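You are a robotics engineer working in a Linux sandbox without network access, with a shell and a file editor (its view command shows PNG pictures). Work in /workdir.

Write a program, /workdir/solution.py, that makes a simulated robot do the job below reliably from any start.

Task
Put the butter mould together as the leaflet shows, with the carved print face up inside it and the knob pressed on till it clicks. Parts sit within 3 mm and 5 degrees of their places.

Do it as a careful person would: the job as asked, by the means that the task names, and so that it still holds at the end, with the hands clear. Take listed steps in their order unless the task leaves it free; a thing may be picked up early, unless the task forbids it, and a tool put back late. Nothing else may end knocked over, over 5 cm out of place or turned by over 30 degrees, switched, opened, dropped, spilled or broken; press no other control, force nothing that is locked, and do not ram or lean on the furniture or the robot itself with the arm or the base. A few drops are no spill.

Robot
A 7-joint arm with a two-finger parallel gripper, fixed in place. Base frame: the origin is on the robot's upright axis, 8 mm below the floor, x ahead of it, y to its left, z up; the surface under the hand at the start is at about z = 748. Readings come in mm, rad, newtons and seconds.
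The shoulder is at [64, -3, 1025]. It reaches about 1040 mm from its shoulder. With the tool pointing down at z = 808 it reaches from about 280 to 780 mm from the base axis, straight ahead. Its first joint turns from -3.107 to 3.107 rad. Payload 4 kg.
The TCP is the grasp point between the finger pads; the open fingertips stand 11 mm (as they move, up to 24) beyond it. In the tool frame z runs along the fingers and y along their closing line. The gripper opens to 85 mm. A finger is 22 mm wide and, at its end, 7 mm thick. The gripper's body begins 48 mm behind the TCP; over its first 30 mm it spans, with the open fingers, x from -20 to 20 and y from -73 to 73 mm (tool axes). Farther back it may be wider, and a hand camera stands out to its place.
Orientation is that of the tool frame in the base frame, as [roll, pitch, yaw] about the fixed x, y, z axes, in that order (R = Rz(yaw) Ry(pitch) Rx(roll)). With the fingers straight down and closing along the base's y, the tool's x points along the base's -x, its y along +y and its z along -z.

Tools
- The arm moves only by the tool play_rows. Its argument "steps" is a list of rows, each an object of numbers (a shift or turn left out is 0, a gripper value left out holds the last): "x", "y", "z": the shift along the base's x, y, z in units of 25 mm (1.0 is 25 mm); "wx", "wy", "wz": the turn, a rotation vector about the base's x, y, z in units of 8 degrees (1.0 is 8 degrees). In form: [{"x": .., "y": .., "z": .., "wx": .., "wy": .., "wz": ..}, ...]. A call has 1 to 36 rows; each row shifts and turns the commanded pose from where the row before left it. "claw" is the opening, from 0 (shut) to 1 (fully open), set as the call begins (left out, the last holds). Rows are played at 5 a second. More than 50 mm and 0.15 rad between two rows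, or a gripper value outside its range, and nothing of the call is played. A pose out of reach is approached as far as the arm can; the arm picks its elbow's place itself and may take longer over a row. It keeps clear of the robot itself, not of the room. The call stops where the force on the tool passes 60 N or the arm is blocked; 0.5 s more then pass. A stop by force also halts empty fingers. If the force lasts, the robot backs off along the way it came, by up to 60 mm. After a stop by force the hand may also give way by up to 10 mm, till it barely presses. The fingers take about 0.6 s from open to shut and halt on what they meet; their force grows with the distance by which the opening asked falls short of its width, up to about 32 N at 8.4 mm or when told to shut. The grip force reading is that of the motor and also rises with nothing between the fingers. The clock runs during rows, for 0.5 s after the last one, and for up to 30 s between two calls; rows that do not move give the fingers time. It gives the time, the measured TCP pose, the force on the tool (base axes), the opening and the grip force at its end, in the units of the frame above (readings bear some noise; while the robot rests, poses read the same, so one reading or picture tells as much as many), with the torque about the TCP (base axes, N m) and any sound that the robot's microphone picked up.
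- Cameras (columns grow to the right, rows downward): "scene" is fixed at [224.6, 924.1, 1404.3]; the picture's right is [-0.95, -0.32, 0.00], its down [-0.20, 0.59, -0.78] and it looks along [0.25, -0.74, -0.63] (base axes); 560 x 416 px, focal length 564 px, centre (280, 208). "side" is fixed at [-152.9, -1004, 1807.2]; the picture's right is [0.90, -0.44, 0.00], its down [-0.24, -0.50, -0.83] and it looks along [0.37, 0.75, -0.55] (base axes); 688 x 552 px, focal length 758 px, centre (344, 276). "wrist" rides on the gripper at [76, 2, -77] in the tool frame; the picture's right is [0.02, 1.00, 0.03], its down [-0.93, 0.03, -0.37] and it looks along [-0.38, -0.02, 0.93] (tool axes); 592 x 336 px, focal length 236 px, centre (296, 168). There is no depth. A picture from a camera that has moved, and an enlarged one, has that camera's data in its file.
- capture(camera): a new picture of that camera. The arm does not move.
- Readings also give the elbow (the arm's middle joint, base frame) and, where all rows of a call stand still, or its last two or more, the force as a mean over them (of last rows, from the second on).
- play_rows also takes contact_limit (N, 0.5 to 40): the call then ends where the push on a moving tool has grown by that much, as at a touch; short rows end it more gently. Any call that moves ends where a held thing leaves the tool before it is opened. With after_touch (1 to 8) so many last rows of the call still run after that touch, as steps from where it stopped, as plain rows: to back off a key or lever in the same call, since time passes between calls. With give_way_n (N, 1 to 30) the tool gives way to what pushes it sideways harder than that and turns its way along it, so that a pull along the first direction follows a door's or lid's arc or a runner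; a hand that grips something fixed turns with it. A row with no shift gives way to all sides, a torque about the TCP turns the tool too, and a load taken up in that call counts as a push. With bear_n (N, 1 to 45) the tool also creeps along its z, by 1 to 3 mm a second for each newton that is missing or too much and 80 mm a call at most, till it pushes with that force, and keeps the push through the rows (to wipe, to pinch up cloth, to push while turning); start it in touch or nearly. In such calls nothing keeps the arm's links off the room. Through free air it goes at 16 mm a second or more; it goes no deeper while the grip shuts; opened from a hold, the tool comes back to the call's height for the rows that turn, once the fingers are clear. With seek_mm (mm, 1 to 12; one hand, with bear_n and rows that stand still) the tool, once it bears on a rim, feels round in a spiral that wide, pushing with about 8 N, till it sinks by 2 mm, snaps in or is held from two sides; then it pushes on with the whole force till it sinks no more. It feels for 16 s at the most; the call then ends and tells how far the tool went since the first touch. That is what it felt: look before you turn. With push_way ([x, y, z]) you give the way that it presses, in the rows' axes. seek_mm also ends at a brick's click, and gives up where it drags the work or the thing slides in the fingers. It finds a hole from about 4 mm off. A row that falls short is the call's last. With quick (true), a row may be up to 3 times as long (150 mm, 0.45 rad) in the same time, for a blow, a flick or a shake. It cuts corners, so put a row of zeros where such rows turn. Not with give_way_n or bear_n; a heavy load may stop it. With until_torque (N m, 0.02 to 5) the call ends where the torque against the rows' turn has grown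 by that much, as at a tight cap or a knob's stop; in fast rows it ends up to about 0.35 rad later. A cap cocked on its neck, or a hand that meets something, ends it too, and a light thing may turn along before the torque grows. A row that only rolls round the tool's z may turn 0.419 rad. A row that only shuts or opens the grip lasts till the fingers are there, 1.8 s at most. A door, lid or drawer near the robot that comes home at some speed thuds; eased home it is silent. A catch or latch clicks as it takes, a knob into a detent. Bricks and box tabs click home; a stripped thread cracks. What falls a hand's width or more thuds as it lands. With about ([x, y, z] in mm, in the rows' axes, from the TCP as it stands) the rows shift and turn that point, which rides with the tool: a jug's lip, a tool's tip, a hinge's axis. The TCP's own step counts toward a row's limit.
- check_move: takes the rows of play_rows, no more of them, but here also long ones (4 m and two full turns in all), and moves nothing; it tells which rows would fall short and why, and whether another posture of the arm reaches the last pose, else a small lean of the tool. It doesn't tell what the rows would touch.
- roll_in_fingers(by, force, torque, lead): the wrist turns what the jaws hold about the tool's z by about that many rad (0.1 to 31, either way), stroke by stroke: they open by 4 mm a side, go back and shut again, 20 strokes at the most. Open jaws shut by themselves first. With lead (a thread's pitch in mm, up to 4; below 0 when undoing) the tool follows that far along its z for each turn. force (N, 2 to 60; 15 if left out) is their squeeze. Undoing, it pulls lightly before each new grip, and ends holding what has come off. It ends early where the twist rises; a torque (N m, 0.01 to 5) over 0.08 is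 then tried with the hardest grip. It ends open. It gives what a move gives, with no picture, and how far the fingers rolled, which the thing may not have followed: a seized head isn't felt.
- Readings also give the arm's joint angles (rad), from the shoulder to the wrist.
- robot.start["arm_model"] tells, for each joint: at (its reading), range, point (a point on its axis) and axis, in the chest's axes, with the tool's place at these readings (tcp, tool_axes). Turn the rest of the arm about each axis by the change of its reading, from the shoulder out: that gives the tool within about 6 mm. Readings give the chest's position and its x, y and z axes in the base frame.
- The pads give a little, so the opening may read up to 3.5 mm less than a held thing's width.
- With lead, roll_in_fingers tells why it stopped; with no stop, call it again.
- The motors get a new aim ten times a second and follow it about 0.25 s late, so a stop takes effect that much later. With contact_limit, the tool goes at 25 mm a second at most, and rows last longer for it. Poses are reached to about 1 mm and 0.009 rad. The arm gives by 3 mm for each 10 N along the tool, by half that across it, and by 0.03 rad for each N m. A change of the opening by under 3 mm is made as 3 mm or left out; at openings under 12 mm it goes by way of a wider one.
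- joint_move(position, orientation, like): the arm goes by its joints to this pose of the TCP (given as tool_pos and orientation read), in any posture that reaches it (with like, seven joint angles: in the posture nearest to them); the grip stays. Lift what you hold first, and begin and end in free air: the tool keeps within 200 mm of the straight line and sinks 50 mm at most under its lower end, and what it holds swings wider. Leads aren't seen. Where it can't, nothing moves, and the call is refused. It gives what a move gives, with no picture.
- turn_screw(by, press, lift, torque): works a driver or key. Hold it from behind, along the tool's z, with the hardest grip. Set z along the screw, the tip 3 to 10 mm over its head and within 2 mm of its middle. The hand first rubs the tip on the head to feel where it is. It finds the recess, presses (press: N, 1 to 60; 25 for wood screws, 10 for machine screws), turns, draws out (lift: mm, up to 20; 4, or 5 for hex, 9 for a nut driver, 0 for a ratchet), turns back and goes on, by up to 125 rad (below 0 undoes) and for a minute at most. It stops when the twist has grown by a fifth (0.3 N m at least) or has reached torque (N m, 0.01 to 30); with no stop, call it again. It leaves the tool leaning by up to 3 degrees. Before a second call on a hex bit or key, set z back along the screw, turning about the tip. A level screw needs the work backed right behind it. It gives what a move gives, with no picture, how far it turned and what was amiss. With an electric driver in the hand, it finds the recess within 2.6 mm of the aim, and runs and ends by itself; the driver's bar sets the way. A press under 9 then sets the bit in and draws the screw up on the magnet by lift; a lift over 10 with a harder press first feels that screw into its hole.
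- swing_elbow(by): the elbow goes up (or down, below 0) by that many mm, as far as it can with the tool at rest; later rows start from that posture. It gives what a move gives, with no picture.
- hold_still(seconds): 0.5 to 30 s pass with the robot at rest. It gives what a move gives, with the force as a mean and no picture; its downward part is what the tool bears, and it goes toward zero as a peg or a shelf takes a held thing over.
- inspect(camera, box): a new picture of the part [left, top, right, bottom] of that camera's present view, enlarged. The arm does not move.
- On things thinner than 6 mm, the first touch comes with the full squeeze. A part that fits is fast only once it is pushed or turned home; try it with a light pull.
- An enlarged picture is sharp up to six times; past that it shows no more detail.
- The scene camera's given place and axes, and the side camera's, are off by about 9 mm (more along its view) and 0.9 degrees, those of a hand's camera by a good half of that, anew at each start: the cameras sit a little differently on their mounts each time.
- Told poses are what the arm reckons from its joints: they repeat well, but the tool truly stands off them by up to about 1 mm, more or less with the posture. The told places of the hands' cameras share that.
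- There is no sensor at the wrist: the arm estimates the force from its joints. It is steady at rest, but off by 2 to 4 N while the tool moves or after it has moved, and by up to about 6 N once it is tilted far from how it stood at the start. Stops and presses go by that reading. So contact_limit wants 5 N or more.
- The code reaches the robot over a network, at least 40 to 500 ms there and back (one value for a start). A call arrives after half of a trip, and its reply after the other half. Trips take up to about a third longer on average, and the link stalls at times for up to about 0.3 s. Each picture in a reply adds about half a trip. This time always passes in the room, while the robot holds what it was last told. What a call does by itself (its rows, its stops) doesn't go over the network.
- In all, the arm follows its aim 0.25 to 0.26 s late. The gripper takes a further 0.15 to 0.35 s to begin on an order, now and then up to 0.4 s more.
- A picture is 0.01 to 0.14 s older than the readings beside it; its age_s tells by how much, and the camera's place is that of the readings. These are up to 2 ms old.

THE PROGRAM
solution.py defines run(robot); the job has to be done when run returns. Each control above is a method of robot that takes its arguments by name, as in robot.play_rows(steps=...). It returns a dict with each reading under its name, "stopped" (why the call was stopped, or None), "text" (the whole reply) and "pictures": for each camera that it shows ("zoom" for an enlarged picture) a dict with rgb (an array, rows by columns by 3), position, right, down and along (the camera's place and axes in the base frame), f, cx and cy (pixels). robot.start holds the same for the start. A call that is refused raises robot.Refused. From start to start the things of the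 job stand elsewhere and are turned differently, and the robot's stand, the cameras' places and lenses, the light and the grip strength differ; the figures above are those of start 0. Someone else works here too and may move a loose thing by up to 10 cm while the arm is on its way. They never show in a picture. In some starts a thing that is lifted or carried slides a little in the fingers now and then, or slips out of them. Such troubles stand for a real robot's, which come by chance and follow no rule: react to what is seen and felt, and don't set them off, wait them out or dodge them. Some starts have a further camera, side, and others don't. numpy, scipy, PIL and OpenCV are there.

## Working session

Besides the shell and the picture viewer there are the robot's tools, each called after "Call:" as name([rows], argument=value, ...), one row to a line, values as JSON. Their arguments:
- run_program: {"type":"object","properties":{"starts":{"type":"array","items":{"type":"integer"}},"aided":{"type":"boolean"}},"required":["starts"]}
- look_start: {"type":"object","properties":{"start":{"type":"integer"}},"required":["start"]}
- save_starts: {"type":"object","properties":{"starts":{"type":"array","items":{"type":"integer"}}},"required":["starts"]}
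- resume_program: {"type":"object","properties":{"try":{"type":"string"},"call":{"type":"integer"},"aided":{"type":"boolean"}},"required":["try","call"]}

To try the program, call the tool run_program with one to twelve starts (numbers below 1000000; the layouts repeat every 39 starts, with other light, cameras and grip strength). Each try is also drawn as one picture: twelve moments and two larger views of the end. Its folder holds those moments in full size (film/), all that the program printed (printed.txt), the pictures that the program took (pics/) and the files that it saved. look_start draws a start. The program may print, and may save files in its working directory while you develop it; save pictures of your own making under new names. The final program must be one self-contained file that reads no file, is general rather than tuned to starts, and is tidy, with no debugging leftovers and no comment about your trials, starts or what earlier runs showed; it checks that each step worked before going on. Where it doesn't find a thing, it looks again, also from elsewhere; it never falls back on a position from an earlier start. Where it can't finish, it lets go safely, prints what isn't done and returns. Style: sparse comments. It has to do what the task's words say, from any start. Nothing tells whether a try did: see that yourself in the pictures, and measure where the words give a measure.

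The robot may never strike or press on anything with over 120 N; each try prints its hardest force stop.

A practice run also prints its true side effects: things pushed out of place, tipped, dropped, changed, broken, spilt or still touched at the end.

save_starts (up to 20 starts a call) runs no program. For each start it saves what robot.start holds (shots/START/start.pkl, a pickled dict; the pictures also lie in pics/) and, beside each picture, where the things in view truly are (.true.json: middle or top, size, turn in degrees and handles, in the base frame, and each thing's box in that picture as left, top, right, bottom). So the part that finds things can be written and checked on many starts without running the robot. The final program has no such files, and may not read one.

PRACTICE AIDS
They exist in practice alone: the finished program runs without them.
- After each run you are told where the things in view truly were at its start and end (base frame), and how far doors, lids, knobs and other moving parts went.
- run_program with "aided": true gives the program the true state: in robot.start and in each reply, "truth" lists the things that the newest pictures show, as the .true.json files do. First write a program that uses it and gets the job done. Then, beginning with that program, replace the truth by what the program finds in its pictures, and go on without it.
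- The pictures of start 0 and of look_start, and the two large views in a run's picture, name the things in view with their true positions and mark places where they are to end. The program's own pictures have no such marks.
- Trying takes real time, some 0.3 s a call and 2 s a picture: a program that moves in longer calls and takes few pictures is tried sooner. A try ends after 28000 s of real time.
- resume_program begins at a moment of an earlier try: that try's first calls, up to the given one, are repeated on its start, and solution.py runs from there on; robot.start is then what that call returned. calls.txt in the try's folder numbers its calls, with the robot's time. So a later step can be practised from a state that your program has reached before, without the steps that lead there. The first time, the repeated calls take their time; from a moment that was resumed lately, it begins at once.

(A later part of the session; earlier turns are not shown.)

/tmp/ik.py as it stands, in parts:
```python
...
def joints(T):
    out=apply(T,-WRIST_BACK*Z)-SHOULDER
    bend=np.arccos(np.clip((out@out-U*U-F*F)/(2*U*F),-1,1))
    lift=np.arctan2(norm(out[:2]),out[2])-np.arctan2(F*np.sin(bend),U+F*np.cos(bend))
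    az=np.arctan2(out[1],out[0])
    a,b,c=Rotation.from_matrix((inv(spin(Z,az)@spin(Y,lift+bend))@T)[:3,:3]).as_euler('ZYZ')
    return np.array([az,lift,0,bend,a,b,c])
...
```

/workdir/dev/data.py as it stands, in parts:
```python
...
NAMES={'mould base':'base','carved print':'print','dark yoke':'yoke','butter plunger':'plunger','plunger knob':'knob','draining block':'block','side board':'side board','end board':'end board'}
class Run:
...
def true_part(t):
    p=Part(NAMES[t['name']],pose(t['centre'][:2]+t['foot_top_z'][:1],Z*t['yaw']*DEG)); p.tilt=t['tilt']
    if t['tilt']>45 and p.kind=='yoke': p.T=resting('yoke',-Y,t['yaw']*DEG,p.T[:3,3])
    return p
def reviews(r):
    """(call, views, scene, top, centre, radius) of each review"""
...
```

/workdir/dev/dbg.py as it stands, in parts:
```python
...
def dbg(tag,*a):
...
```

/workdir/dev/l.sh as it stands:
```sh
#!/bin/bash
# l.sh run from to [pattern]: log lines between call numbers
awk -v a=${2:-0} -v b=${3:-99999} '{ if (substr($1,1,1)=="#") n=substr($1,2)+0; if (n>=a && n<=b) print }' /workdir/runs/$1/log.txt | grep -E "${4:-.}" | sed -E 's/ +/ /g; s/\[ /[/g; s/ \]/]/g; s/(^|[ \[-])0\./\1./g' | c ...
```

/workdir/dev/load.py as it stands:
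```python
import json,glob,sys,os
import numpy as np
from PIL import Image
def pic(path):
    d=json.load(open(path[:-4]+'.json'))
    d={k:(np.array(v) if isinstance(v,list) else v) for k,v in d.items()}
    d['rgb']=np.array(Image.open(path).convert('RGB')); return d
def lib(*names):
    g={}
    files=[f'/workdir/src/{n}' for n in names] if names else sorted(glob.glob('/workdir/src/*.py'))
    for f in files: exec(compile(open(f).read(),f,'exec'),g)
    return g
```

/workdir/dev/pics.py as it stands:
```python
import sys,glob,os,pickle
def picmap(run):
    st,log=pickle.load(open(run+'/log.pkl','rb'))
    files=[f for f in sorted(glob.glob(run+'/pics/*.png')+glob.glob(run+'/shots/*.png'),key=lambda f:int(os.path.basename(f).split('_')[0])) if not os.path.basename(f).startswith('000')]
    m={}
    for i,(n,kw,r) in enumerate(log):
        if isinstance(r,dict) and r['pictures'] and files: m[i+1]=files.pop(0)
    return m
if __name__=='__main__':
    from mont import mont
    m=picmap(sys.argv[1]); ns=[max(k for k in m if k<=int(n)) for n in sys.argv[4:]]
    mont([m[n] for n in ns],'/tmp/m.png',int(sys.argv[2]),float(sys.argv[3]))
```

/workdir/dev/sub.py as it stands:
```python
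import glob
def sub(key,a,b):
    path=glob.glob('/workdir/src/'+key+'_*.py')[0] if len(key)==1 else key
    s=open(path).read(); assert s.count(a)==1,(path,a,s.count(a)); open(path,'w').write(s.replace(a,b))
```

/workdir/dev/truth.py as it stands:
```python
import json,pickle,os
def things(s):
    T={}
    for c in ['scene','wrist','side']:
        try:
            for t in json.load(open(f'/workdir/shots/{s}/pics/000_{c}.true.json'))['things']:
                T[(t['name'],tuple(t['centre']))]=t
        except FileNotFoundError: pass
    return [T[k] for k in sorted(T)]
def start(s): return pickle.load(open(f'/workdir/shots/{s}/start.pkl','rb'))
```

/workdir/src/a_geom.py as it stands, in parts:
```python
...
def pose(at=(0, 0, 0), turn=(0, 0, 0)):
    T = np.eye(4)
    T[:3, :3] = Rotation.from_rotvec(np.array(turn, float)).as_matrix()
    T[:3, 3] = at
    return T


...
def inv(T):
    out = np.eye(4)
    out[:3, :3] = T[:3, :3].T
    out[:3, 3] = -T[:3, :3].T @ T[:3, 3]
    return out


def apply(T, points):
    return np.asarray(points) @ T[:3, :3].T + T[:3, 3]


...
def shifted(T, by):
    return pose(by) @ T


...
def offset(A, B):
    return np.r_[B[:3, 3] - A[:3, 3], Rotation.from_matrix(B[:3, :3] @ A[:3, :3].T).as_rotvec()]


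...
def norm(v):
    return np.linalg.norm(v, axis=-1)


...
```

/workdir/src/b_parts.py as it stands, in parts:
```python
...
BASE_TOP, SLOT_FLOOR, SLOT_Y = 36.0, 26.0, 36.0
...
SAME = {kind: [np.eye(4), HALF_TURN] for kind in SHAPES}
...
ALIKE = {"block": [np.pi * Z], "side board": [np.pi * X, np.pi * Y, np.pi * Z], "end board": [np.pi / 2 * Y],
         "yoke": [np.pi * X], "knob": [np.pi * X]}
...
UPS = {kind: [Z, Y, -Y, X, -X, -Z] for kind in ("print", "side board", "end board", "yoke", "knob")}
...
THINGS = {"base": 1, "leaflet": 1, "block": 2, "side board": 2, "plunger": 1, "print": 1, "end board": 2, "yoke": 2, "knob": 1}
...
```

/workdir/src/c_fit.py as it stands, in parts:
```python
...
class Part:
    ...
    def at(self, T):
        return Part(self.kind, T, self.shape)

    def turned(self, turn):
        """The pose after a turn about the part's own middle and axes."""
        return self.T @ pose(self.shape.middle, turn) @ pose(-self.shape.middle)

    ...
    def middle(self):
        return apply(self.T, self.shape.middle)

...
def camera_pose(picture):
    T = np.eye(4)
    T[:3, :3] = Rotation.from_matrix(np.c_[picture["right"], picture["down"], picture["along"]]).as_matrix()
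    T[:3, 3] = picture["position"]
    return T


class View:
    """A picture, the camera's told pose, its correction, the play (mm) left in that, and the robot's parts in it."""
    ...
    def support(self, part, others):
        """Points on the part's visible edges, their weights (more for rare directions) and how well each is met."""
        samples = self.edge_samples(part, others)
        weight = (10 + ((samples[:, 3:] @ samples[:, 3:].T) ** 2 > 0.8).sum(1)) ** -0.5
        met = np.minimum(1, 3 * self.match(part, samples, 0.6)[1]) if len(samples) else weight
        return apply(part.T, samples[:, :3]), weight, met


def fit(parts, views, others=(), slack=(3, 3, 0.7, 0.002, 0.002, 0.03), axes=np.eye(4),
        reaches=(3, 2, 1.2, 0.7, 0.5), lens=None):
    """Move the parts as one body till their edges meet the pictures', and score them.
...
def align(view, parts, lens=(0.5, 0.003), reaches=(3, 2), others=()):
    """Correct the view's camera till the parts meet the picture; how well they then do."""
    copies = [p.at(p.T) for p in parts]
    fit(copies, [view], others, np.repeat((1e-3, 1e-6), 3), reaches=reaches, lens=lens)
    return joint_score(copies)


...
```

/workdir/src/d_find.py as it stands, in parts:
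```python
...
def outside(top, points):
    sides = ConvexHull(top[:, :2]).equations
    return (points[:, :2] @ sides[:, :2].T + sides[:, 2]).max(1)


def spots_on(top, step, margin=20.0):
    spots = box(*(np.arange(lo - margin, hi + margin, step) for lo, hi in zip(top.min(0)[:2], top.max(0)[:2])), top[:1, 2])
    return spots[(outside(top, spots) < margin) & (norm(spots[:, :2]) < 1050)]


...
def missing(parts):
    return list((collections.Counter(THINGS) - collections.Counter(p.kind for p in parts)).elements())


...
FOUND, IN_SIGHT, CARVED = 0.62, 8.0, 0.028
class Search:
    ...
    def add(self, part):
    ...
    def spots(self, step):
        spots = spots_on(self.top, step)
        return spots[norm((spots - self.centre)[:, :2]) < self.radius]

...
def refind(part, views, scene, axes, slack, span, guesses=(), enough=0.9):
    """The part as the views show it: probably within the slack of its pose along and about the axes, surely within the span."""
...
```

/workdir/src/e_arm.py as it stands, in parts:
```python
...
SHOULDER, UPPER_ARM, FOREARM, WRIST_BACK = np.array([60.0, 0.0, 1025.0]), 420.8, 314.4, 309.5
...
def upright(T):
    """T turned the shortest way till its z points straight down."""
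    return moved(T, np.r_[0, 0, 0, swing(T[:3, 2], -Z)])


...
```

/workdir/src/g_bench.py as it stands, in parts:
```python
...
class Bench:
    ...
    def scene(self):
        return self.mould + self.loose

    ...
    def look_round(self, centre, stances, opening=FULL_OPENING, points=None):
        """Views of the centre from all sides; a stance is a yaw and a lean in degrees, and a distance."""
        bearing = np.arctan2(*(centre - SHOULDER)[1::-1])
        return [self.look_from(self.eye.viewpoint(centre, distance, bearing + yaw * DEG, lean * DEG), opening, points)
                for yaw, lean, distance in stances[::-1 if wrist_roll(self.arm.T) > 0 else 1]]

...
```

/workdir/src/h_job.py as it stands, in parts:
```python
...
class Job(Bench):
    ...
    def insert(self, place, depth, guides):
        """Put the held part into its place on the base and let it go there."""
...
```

```bash
cd /workdir && grep -n -m3 MISHAP runs/020_start2/log.txt; W=200 dev/l.sh 020_start2 150 420 | grep -v -E "settled|reviewed|rub|shut|tracked" | head -90
```

```text
24:#32 84s MISHAP
199:#334 497s MISHAP
270:#452 656s MISHAP
#156 280s lower [-1.3 1. -.] [-.002 -.007 .001] F [.7, -2.6, 6.8] op 11.8 
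#161 287s placed side board [.619 .096 -.54 -.001 -.003 -.001] .75
#164 291s look end board [.277 -.03 -.077 . . -.031] .85 lean .29 .24
#166 297s down [.4 -.4 .5] [.003 -.003 .004] F [-.8, .7, -1.0] op 26.3 
#170 301s rival .6 .88
#170 301s inhand [-.737 .245 17.665 .003 -.034 -.004] .88 [432.]
#170 301s goal 1 8 .01 [. -. 1.] [501.692 136.186 784.163]
#173 306s rival .51 .74
#173 306s inhand [.398 .301 6.437 -.001 -.024 .003] .74 [264.]
#174 306s mould [-.579 -.088 -.271 -. -. -.] .74 [-.115 .153 -.274 -. -. -.] .73
#179 315s lower [.3 -.6 2.5] [.002 . -.005] F [-2.1, .0, 7.3] op 11.8 
#180 316s lower [.4 -.5 2.5] [.002 -.002 -.003] F [-.9, .4, 5.2] op 11.8 
#182 316s rival .84 .88
#182 316s inhand [-.764 .129 1.756 -. -.001 -.] .88 [216.]
#195 334s inhand [.383 -.463 -.426 -. .004 .007] .85 [216.]
#196 334s mould [-.592 -.714 -.428 . -. .] .76 [-.146 .053 -.47 . . -.001] .76
#203 345s lower [.1 .3 1.6] [.001 -. -.] F [-1.0, -.6, 7.6] op 11.8 
#204 346s lower [.1 .4 1.6] [.002 -.003 -.] F [-2.0, -.6, 8.4] op 11.8 
#209 351s placed end board [.13 -.466 -.028 -. .001 .004] .91
#212 356s look end board [-.391 -.175 .027 . . .001] .89 lean .19 .28
#214 362s down [-.4 -.3 -.1] [-.001 .007 -.004] F [-.8, -.9, -.3] op 25.9 
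#218 365s inhand [.301 .153 -.501 .002 -.016 .006] .84 [864.]
#218 365s goal 0 4 .01 [-. . 1.] [491.815 257.571 784.077]
#221 370s inhand [-.127 -.157 -.687 .001 .009 -.002] .84 [864.]
#222 370s mould [.31 .321 .073 -. -. -.002] .76 [-.146 -.009 -.035 -. . .001] .76
#228 380s lower [.3 .3 1.5] [-.003 -. .003] F [-.7, .8, 7.3] op 11.8 
#229 381s lower [.4 .3 1.5] [-.003 -. .003] F [-.8, 1.0, 7.2] op 11.8 
#234 387s placed end board [-.01 -.132 .76 -.001 .002 .008] .87
#237 392s look yoke [.389 -.216 -.4 -. -.001 -.005] .87 lean .31 .48
#239 398s down [-.3 -.4 -.6] [-. .001 .002] F [-1.0, .3, -.8] op 28.5 
#240 400s draw in [35.355 35.355 .] -26.07 -65.0
#245 404s inhand [.229 -.382 .548 -.001 .001 .] .88 [216.]
#245 404s goal 1 4 .0 [. -. 1.] [502.593 115.929 811.143]
#248 409s inhand [.586 .101 -1.116 .001 -.003 .002] .86 [288.]
#249 409s mould [.135 -.477 -.101 . -. -.] .74 [-.038 .956 -.025 -. -. -.001] .72
#256 418s lower [2.8 .2 5.9] [.003 . .001] STOP F [-1.2, .2, -.4] op 14.1 
#257 420s lower [3.5 .4 5.4] [.003 .002 -.001] STOP F [-.6, -.6, -.6] op 14.1 
#259 420s inhand [-3.511 .255 -.462 -.002 -.093 .] .83 [288.]
#266 428s lower [1.8 -.5 7.9] [.006 .001 -.002] STOP F [-.4, -.9, -1.1] op 14.1 
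#267 429s lower [3.7 -.2 5.] [.006 -.001 -.002] STOP F [-1.4, -1.0, -.3] op 14.1 
#268 430s lower [5.1 -.5 4.2] [.006 -.001 -.002] STOP F [-.7, -.6, -.9] op 14.1 
#269 432s lower [5.4 -.5 4.2] [.006 .001 -.002] STOP F [-1.1, -.7, -.6] op 14.1 
#271 432s inhand [-4.431 -.165 -.777 -.003 -.113 -.001] .8 [288.]
#276 438s lower [2.8 .3 4.8] [-.004 .001 -.002] STOP F [1.7, .0, -3.1] op 14.1 
#277 439s lower [3.2 .2 4.6] [-.004 .001 -.002] STOP F [.3, -.4, -.3] op 14.1 
#279 439s inhand [-2.823 .087 -1.908 . -.089 -.001] .75 [312.]
#284 445s lower [1.9 -.2 7.4] [.001 -.001 .] STOP F [2.4, .4, -.6] op 14.1 
#285 446s lower [2.6 .2 5.3] [.002 -.004 -.001] STOP F [.7, -.7, -.1] op 14.1 
#286 448s lower [3.7 .2 4.6] [.002 -.008 -.] STOP F [.3, -.8, -1.1] op 14.1 
#288 448s inhand [-3.488 .189 -2.053 -.001 -.105 .001] .78 [360.]
#295 454s inhand [-.05 -.111 -.787 -. -.004 .002] .75 [372.]
#296 454s mould [-.183 -.449 -.103 . -.001 -.003] .78 [.221 -.672 .2 . -.001 -.] .78
#298 459s lower [1.7 .2 7.8] [.004 -.003 .001] STOP F [.8, .5, -1.0] op 14.1 
#299 460s lower [4.2 .6 5.3] [.005 -.005 .] STOP F [.3, 1.2, -.4] op 14.1 
#300 462s lower [6. 1. 4.2] [.005 -.005 .] STOP F [-.1, 1.2, .0] op 14.1 
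#301 463s lower [6.5 1. 4.3] [.005 -.003 .] STOP F [-1.4, 1.1, .9] op 14.1 
#303 463s rival .56 .83
#303 463s inhand [-5.155 .215 -3.444 . -.131 .001] .83 [420.]
#308 469s lower [1.4 .3 6.6] [.001 -.001 .004] STOP F [1.7, .9, -2.5] op 14.1 
#309 470s lower [2.4 .1 5.4] [.003 -.004 .005] F [.1, .2, 10.9] op 14.1 
#310 472s lower [3.7 .3 3.4] [.007 -.02 .002] STOP F [-.5, 1.2, .9] op 14.1 
#311 473s lower [5. .4 3.1] [.009 -.024 .003] F [-1.1, .2, 12.2] op 14.1 
#313 473s low side view .6 .6
#313 473s rival .85 .89
#313 473s inhand [-3.221 .017 -4.174 -.002 -.144 -.002] .89 [492.]
#318 479s lower [2.8 .6 5.] [. -.008 .003] F [.6, .6, 17.3] op 14.1 
#319 480s lower [3.8 .9 1.6] [.006 -.022 .001] F [.2, -1.4, 27.9] op 14.1 
#320 481s lower [4. .9 1.6] [.007 -.021 .001] F [.7, -1.2, 27.7] op 14.1 
#322 481s rival .64 .9
#322 481s inhand [-1.267 -.082 -7.326 -. -.152 .002] .9 [648.]
#326 490s travel [2.1 2. .9] [-.013 .036 -.004] F [7.4, 1.5, 15.0] op 14.1 [('out of reach, approached as far as the arm can', 'row 1 (row 1: joint 4 at its end (1 is at the shoulder); short by 4.0 mm
#329 493s lower [1.7 1.3 7.2] [-.006 .025 -.002] STOP F [2.5, 1.3, -1.1] op 14.1 
#331 493s rival .86 .92
#331 493s inhand [-1.204 .183 -1.532 .001 -.07 -.004] .92 [660.]
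#334 497s travel FAIL [-2.1 -1.6 2.8] [-.017 .076 .] F [-.8, -1.3, 2.6] op 14.1 [('out of reach, approached as far as the arm can', 'row 1 (row 1: joint 4 at its end (1 is at the shoulder); short by 1
Looking again: the arm didn't get where it was sent.
#334 497s MISHAP
#338 506s inhand [2.831 -.649 2.846 .006 .127 .001] .86 [636.]
#340 509s lower [-.2 -.2 .9] [.002 .003 .] STOP F [-.1, -1.9, .7] op 14.1 
#341 510s lower [-.2 -.2 .9] [.003 .002 -.001] STOP F [-.1, -1.6, .8] op 14.1 
#346 527s posture [.155, .333, -.103, 1.583, .033, 1.229, -.265]
#355 546s known 5 placed; missing []
#358 553s look yoke [-.388 .447 -.226 -.001 -. .001] .85 lean .19 .56
#360 559s down [.6 .1 -1.1] [-.001 -.004 -.001] F [-.7, -.6, -.2] op 27.8 
#361 561s draw in [17.321 -10. .] 3.14 -13.0
#366 564s inhand [.622 .448 -.302 .004 .004 -.001] .84 [288.]
#366 564s goal 1 4 .0 [-. -. 1.] [501.138 114.987 811.052]
#369 569s rival .79 .81
#369 569s inhand [-.001 .376 .319 -.002 -.006 .004] .81 [288.]
#370 569s mould [-.54 -.268 -.285 . . .001] .85 [-.043 -.037 -.138 -. . .001] .83
```

```bash
cd /workdir && python3 dev/pics.py runs/020_start2 3 1 247 248 249 258 259 1383; W=200 dev/l.sh 020_start2 0 45 | grep -v -E "settled|reviewed|rub|shut|tracked|upright" | head -20;  W=200 dev/l.sh 020_start2 1240 1400 | grep -v -E "settled|rub|shut|tracked|upright|lower|inhand|rival" | head -20
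```

```text
#2 10s posture [.143, .335, -.12, 1.59, .044, 1.218, -.276]
#14 28s bases [np.float64(0.91), np.float64(0.91), np.float64(0.34)] [498.671 199.834 770.262]
#25 54s cal [.348 -4.266 1.983 -.008 .011 -.013] .9
#25 54s known 0 placed; missing []
#26 54s onlooker .91 [-3.657 -7.761 -5.379 -.002 .003 -.004]
#29 76s look print [.564 -.005 -.943 . .001 -.] .83 lean 7.51 .71
#31 82s down [-.1 .1 .5] [. -.002 .003] F [-.5, -.1, -.7] op 72.2 
Looking again: the fingers missed the print.
#32 84s MISHAP
#43 106s rival .13 .32
#43 106s known 0 placed; missing []
#1241 1705s mould [-.467 -.243 .142 . -. -.001] .84 [.046 -.364 .202 . -. -.] .76
#1270 1736s placed yoke [-.526 .071 4.983 -.025 .074 .004] .82
Looking again: it isn't clear that the yoke is in its place.
#1270 1736s MISHAP
#1275 1747s posture [.147, .335, -.122, 1.578, .047, 1.234, -.278]
#1284 1766s reviewed print [-.291 -.528 -.588 -.001 -.006 -.002] .83 40.88
#1284 1766s reviewed side board [-.489 .026 -.14 .001 .009 .002] .75 115.29
#1284 1766s reviewed end board [.799 .855 .009 .005 -.003 .006] .94 48.81
#1284 1766s reviewed end board [.482 .035 -.256 .001 .002 -.003] .96 47.17
#1284 1766s reviewed side board [.017 -.211 .459 -.007 -.003 -.004] .89 114.22
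#1284 1766s reviewed yoke [-.781 -.218 5.872 -.015 .073 .005] .87 104.92
#1284 1766s known 5 placed; missing []
#1287 1774s look yoke [-.098 .261 .492 -.002 .011 -.003] .78 lean 4.23 .48
#1289 1781s down [-.8 -.5 .5] [.003 .002 -.002] F [-2.1, -.6, -.2] op 27.8 
#1294 1785s goal 0 4 .0 [. -. 1.] [499.298 113.978 810.214]
#1298 1787s mould [-.653 -.706 .233 . -. -.001] .86 [-.127 .495 -.033 -. -. .] .8
#1340 1829s mould [-.39 -.901 .164 . -. -.001] .85 [-.223 .188 -.143 . . -.] .8
#1383 1875s placed yoke [-.646 .333 5.359 -.019 .077 -.002] .84
Looking again: it isn't clear that the yoke is in its place.
#1383 1875s MISHAP
```

View /tmp/m.png

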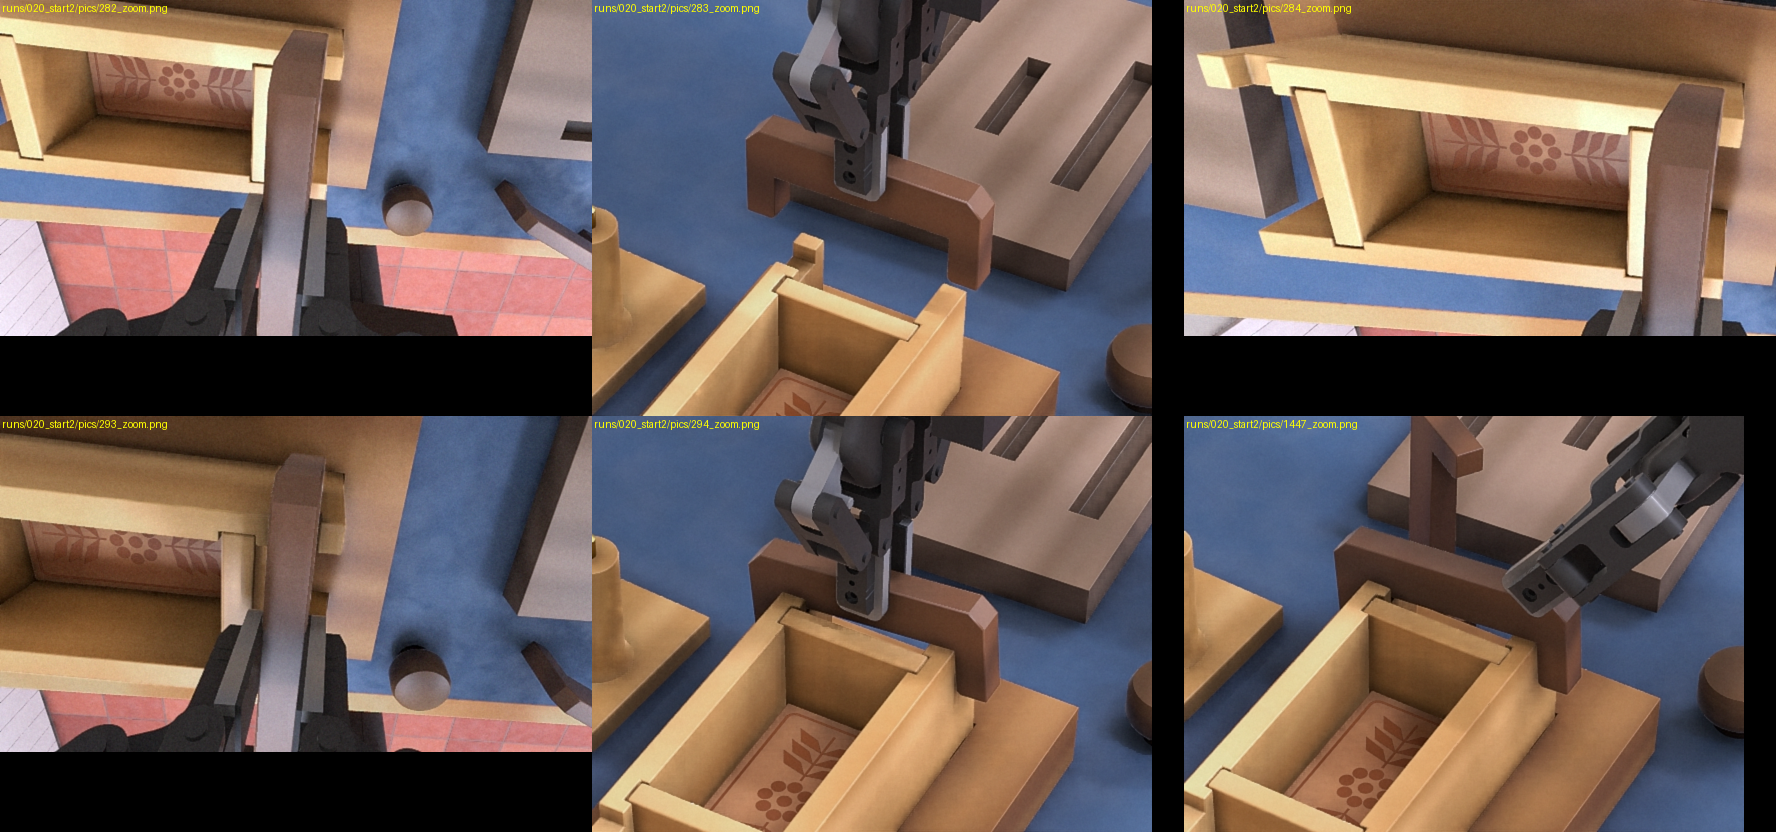

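```bash
cd /workdir && W=200 dev/l.sh 020_start2 25 161 | grep -E "side board|MISHAP|Looking|goal|inhand|rival|print"; python3 - <<'E'
import sys; sys.path.insert(0,'dev')
from truth import things
import glob,collections
for d in sorted(glob.glob('shots/*'),key=lambda d:int(d[6:])):
    s=int(d[6:])
    for t in things(s):
        if t['tilt']>2: print(s,t['name'],t['tilt'],end='; ')
print(things(2)[-1])
E
```

```text
#25 54s upright side board [616. -123. 793.] .86
#25 54s upright side board [544. 476. 792.] .76
#25 54s upright print [650. 401. 756.] .93
#29 76s look print [.564 -.005 -.943 . .001 -.] .83 lean 7.51 .71
Looking again: the fingers missed the print.
#32 84s MISHAP
#43 106s reviewed side board [.016 .26 -.278 -.002 . .002] .85 122.97
#43 106s rival .13 .32
#43 106s reviewed print [-16.348 15.932 .434 . -. .022] .32 72.51
#43 106s upright print [637. 489. 757.] .92
#46 116s look print [.746 .412 -.991 -. .002 -.001] .94 lean 15.07 1.08
#52 126s inhand [-.794 -.014 1.119 .002 -.003 -.] .96 [228.]
#52 126s goal 0 2 .31 [-. -. 1.] [497.194 196.478 784.26]
#55 130s rival .88 .94
#55 130s inhand [.036 -.058 .148 .001 .005 .001] .94 [228.]
#63 138s placed print [-.296 .622 -.852 .001 .01 -.] .94
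#66 144s look side board [.632 .286 -.129 .001 -. .001] .89 lean .25 .36
#72 153s inhand [.131 .15 .483 -.004 . -.001] .9 [864.]
#72 153s goal 0 2 .06 [-. -. 1.] [532.629 199.605 774.215]
#75 157s inhand [-.345 -.013 -.397 .003 -.003 .001] .87 [864.]
#85 168s placed side board [-.152 -.253 -.027 -. . .001] .91
#88 178s look side board [-.686 -.212 -.326 .002 .001 .003] .91 lean 37.47 12.44
#94 187s inhand [.159 .491 -.127 .01 .001 -.005] .86 [744.]
#94 187s goal 51 1 10.77 [-1. . .] [522.5 -400.311 844.91]
#97 196s inhand [.842 .514 -.13 -.002 -.003 .001] .82 [708.]
#112 224s look side board [-.089 .163 -.011 .001 .002 -.005] .76 lean 52.71 4.22
#118 233s inhand [.421 .015 -.436 .007 .002 -.002] .8 [708.]
#118 233s goal 0 1 1.24 [. . 1.] [460.636 194.05 774.192]
#123 245s inhand [.874 .131 3.21 .001 .005 -.004] .82 [612.]
#134 254s inhand [1.496 -.162 1.832 .003 .006 -.001] .81 [540.]
#139 259s rival .65 .74
#139 259s inhand [-2.274 -.374 1.684 .003 -.049 .001] .74 [540.]
#145 264s inhand [.381 .148 -.745 -.002 .009 -.002] .77 [540.]
#161 287s placed side board [.619 .096 -.54 -.001 -.003 -.001] .75
17 dark yoke 90; 36 dark yoke 90; 56 dark yoke 90; 75 dark yoke 90; 95 dark yoke 90; 114 dark yoke 90; 134 dark yoke 90; 153 dark yoke 90; 900000 dark yoke 90; {'name': 'side board', 'centre': [616.0, -123.0, 792.0], 'size': [194.0, 12.0, 70.0], 'yaw': -84.0, 'tilt': 0, 'foot_top_z': [757.0, 827.0], 'box': [432, 346, 534, 486]}
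```

```bash
cd /workdir && python3 - <<'E'
import sys; sys.path.insert(0,'dev')
from sub import sub
sub('c','''    """A picture, the camera's told pose, its correction, the play (mm) left in that, and the robot's parts in it."""

    def __init__(self, picture, fix, screens=(), play=0.25):
        self.told, self.fix, self.screens, self.play = camera_pose(picture), fix, list(screens), play
''','''    """A picture, the camera's told pose, its correction, the play (mm) left in that, and the robot's parts in it.

    sway tells how the camera moves with each of 13 errors: six of its own pose and seven of the arm's joints.
    """

    def __init__(self, picture, fix, screens=(), play=0.25, screws=np.zeros((7, 6))):
        self.told, self.fix, self.screens, self.play = camera_pose(picture), fix, list(screens), play
        shifts, turns = screws[:, :3] + np.cross(screws[:, 3:], self.told[:3, 3]), screws[:, 3:]
        self.sway = np.vstack([np.eye(6), np.c_[shifts @ self.told[:3, :3], turns @ self.told[:3, :3]]]).T
''')
sub('c','''    With lens, the camera's slack in mm and rad, the views are corrected too, and their common correction is returned.
''','''    With lens, the slack of the camera (mm, rad) and of the joints, the views are corrected too and their errors returned.
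''')
sub('c','''    start, fixes, errors = parts[0].T, [view.fix for view in views], np.zeros((1 + len(views), 6))
    slack = np.r_[slack, np.repeat([lens or (1e-3, 1e-6)] + [(view.play, 0.0006) for view in views], 3)]
''','''    start, fixes, errors = parts[0].T, [view.fix for view in views], np.zeros(13 + 6 * len(views))
    slack = 1e-6 + np.r_[slack, np.repeat(lens or (0, 0, 0), (3, 3, 7)), np.repeat([(view.play, 0.0006) for view in views], 3)]
''')
sub('c','''                J[:, 6:12] = J[:, 12 + 6 * i:18 + 6 * i] = -np.c_[lever, np.cross(local, lever)]
''','''                J[:, 19 + 6 * i:25 + 6 * i] = camera = -np.c_[lever, np.cross(local, lever)]
                J[:, 6:19] = camera @ view.sway
''')
sub('c','''        errors += step[6:].reshape(-1, 6)
''','''        errors += step[6:]
''')
sub('c','''        for view, fix, error in zip(views, fixes, errors[0] + errors[1:]):
            view.fix = fix @ pose(error[:3], error[3:])
''','''        for view, fix, own in zip(views, fixes, errors[13:].reshape(-1, 6)):
            view.fix = fix @ small(view.sway @ errors[:13] + own)
''')
sub('c','''        return fixes[0] @ pose(errors[0, :3], errors[0, 3:])
''','''        return errors[:13]
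''')
sub('c','''others, np.repeat((1e-3, 1e-6), 3), reaches=reaches, lens=lens)''','''others, np.zeros(6), reaches=reaches, lens=(*lens, 0))''')
sub('a','''def spin(axis''','''def small(step):
    return pose(step[:3], step[3:])


def spin(axis''')
sub('e','''    """The robot, with the pose that it was last told to take (aim) and the one that it reads (T)."""

    def __init__(self, robot):
        self.robot = robot
        self.clicked = False
''','''    """The robot, with the pose that it was last told to take (aim) and the one that it has (T)."""

    def __init__(self, robot):
        self.robot, self.joint_errors, self.clicked = robot, np.zeros(7), False
''')
sub('e','''        self.T = pose(reply["tool_pos"], Rotation.from_euler("xyz", reply["orientation"]).as_rotvec())
''','''        self.told = pose(reply["tool_pos"], Rotation.from_euler("xyz", reply["orientation"]).as_rotvec())
''')
sub('e','''("snap", "click"))

''','''("snap", "click"))
        model, link, self.screws = self.robot.start["arm_model"], pose(reply["chest position"]), np.zeros((7, 6))
        for i, (point, axis) in enumerate(zip(np.array(model["point"]), np.array(model["axis"]))):
            self.screws[i] = np.r_[np.cross(apply(link, point), link[:3, :3] @ axis), link[:3, :3] @ axis]
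            link = link @ pose(point, axis * (self.joints[i] - model["at"][i])) @ pose(-point)

    @property
    def T(self):
        return small(self.joint_errors @ self.screws) @ self.told

''')
sub('e','''        if self.name == "wrist":
            return View(picture, self.fix, body[:2] + list(screens))
        return View(picture, self.fix, body + list(screens), 0.7)
''','''        if self.name != "wrist":
            return View(picture, self.fix, body, 0.7)
        fix = inv(arm.told @ self.mount) @ arm.T @ self.mount @ self.fix
        return View(picture, fix, body[:2] + list(screens), screws=arm.screws)
''')
sub('g','''reaches=(12, 10, 8, 6, 4, 3, 2, 1.2), lens=(8, 0.02))''','''reaches=(12, 10, 8, 6, 4, 3, 2, 1.2), lens=LENS)''')
sub('g','''        fix = fit([base], self.look_round(apply(base.T, BASE_TOP * Z), stances, 0, base.corners),
                  slack=(10, 10, 10, 0.0005, 0.0005, 0.1), reaches=(10, 10, 8, 8, 6, 4, 3, 2, 1.2, 0.7, 0.5), lens=(8, 0.02))
        dbg("cal", offset(np.eye(4), fix), base.score)
        if base.score < FOUND:
            return False
        self.base, self.table, self.eye.fix = base, base.T[2, 3], fix
        for view in views:
            view.fix = fix
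''','''        errors = fit([base], views + self.look_round(apply(base.T, BASE_TOP * Z), stances, 0, base.corners),
                     slack=(10, 10, 10, 0, 0, 0.1), reaches=(10, 10, 8, 8, 6, 4, 3, 2, 1.2, 0.7, 0.5), lens=LENS)
        dbg("cal", errors[:3], 1000 * errors[3:].round(4), base.score, base.middle)
        if base.score < FOUND:
            return False
        self.base, self.table = base, base.T[2, 3]
        self.eye.fix, self.arm.joint_errors = small(errors[:6]), errors[6:]
        self.arm.aim = self.arm.T
''')
sub('g','''slack=(15, 15, 15, 0.0005, 0.0005, 0.1)''','''slack=(15, 15, 15, 0, 0, 0.1)''')
sub('g','''"""Find the base, then measure it and the hand camera's true place together, from all round."""''','''"""Find the base, then measure it and the errors of the camera and the joints together, from all round."""''')
sub('g','''STATIONS = [(400, -150), (620, -150), (620, 150), (600, 450), (400, 450), (400, 150)]
''','''STATIONS = [(450, -150), (680, -150), (700, 150), (640, 450), (440, 450), (460, 150)]
LENS = (8, 0.02, 0.002)
''')
sub('d','''            spots = self.spots(12)
            facing''','''            spots = spots_on(self.top, 12, 60)
            facing''')
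sub('d','''    return spots[(outside(top, spots) < margin) & (norm(spots[:, :2]) < 1050)]''','''    return spots[outside(top, spots) < margin]''')
sub('d','''        return spots[norm((spots - self.centre)[:, :2]) < self.radius]''','''        return spots[(norm((spots - self.centre)[:, :2]) < self.radius) & (norm((spots - SHOULDER)[:, :2]) < 920)]''')
sub('d','''        for kind in missing(self.known):
            part = self.upright(kind)''','''        for kind in ["leaflet"] * all(p.kind != "leaflet" for p in self.known) + missing(self.known):
            part = self.upright(kind)''')
sub('d','''(sure if kind in UPS else FOUND if kind == "block" else 0.2)''','''(sure if kind in UPS else FOUND)''')
sub('b','''"base": 1, "leaflet": 1,''','''"base": 1,''')
sub('d','''        if part.kind not in THINGS or part.kind == "leaflet":''','''        if part.kind not in THINGS:''')
E
cat > /tmp/u5.py <<'E'
import sys; sys.path.insert(0,'/workdir/dev')
from data import *
from truth import things
def ev(part,views,others):
    out=[]
    for T in [part.T]+[part.turned(t) for t in ALIKE[part.kind]]:
        out.append([v.support(part.at(T),others) for v in views])
    return out
def pair(a,b,base):
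    tot=0
    for (pa,wa,ma),(pb,wb,mb) in zip(a,b):
        if not len(pa) or not len(pb): continue
        d=norm(pa[:,None]-pb[None])>1.3
        tot+=(ma[d.all(1)]-base).sum()-(mb[d.all(0)]-base).sum()
    return tot
def show(tag,part,views,others):
    e=ev(part,views,others); return tag+' '+' / '.join(' '.join('%.0f'%pair(e[0],x,b) for x in e[1:]) for b in (.35,.5))
for d in sorted(glob.glob('/workdir/data/0[12][09]_*')):
    name=d.split('/')[-1]; s=int(name.split('start')[1]); r=Run(name); n,ns,fix,scene,top,_,_=next(reviews(r)); views=[r.view(m,fix) for m in ns]
    parts=scene+[true_part(t) for t in things(s%39) if t['name'] in NAMES and t['name']!='mould base']
    dz=scene[0].middle[2]-[t['centre'][2] for t in things(s%39) if t['name']=='mould base'][0]
    for p in parts[1:]: p.T=shifted(p.T,dz*Z)
    for p in [p for p in parts if p.kind=='side board']:
        if all(q.kind!='block' or norm(q.middle-p.middle)>100 for q in parts):
            e=min((q for q in parts if q.kind=='end board'),key=lambda q:norm(q.middle-p.middle)); parts.append(min((Part('block',p.T@T@pose((0,-55,-9))) for T in SAME['block']),key=lambda b:norm(b.middle-e.middle)))
    for it in range(2):
        for v in views: align(v,parts,(8,.02),(8,6,4,3,2,1.2,.7))
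        for p in parts[1:]: fit([p],views,parts)
    line=[show('S',p,views,[q for q in parts if q is not p]) for p in parts if p.kind=='side board']
    seen=set()
    for k in r.keep:
        if k[1]=='grip' and k[2]=='side board':
            n,_,kind,T,tool,fix,sfix,sc=k; sc=[Part(*p) for p in sc]; key=str([p.middle.round(-1) for p in sc if p.kind==kind])
            if key in seen or sfix is None: continue
            seen.add(key); p=Part(kind,T); vs=[r.view(n-1,fix),r.view(n,sfix)]; align(vs[1],sc,(1.5,.001),(4,3,2,1),[p])
            p=refind(p,vs,sc,tool,(2,.7,2,.006,.03,.008),[(-21,0,-12,0,-.9,0),(21,0,42,0,.9,0)])
            line+=[show('W',p,vs[:1],sc),show('C',p,vs[1:],sc)]
    print(s,' | '.join(line),flush=True)
E
python3 /tmp/u5.py
```

```text
39 S 413 116 296 / 399 88 311 | S 366 115 252 / 319 91 228 | W 72 15 57 / 55 11 45 | C 122 48 74 / 142 44 98 | W 1 21 -20 / 9 18 -8 | C 68 15 53 / 50 13 37
42 S 353 89 264 / 312 62 249 | S 409 119 290 / 391 94 297 | W 60 20 39 / 57 14 43 | C 99 31 69 / 80 27 52 | W 49 20 29 / 45 14 30 | C 94 31 63 / 111 30 82
45 S 441 110 331 / 406 79 327 | S 434 115 319 / 414 93 321 | W 71 27 44 / 62 21 40 | C 125 40 85 / 102 36 67 | W 71 28 42 / 61 22 38 | C 79 27 52 / 92 24 67
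1 S 150 39 111 / 132 27 105 | S 95 50 46 / 96 36 62 | W 87 12 75 / 68 10 57 | C 116 42 74 / 140 42 98
13 S 373 83 291 / 360 63 297 | S 349 87 261 / 331 63 267 | W 86 21 65 / 70 16 54 | C 19 11 7 / -7 11 -18
17 S 113 52 61 / 126 38 87 | S 383 69 314 / 299 53 246 | W 84 25 62 / 70 18 54 | C 8 7 1 / -8 5 -13 | W 98 25 73 / 80 19 62 | C 35 3 33 / 47 2 45
18 S 373 63 309 / 296 50 246 | S 381 86 295 / 362 65 297 | W 50 8 42 / 54 6 48 | C 84 36 48 / 97 33 64 | W 22 3 19 / 7 -1 8 | C 52 36 17 / 17 32 -14
2 S 315 86 229 / 302 64 238 | S 226 72 155 / 203 53 153 | W 5 17 -12 / 13 15 -2 | C 185 59 125 / 157 54 103 | W -46 2 -48 / -36 1 -38 | C 39 -16 55 / 60 -15 76 | W 32 25 6 / 37 20 17 | C 95 27 68 / 80 24 56
21 S 17 50 -30 / 38 36 5 | S 228 51 177 / 173 40 133 | W 90 28 63 / 72 23 49 | C 91 18 72 / 112 17 95 | W -13 12 -25 / -4 11 -14 | C 87 13 74 / 65 12 53
4 S 287 89 198 / 300 67 234 | S 428 105 323 / 336 75 262 | W 57 21 36 / 55 15 40 | C 219 66 153 / 182 61 122 | W 51 20 31 / 45 14 31 | C 124 44 80 / 149 44 105
45 S 379 74 305 / 360 51 308 | S 397 97 299 / 379 73 306 | W 73 30 44 / 63 24 40 | C 120 38 82 / 97 34 63 | W 66 23 43 / 56 17 39 | C 82 29 52 / 94 26 68
```

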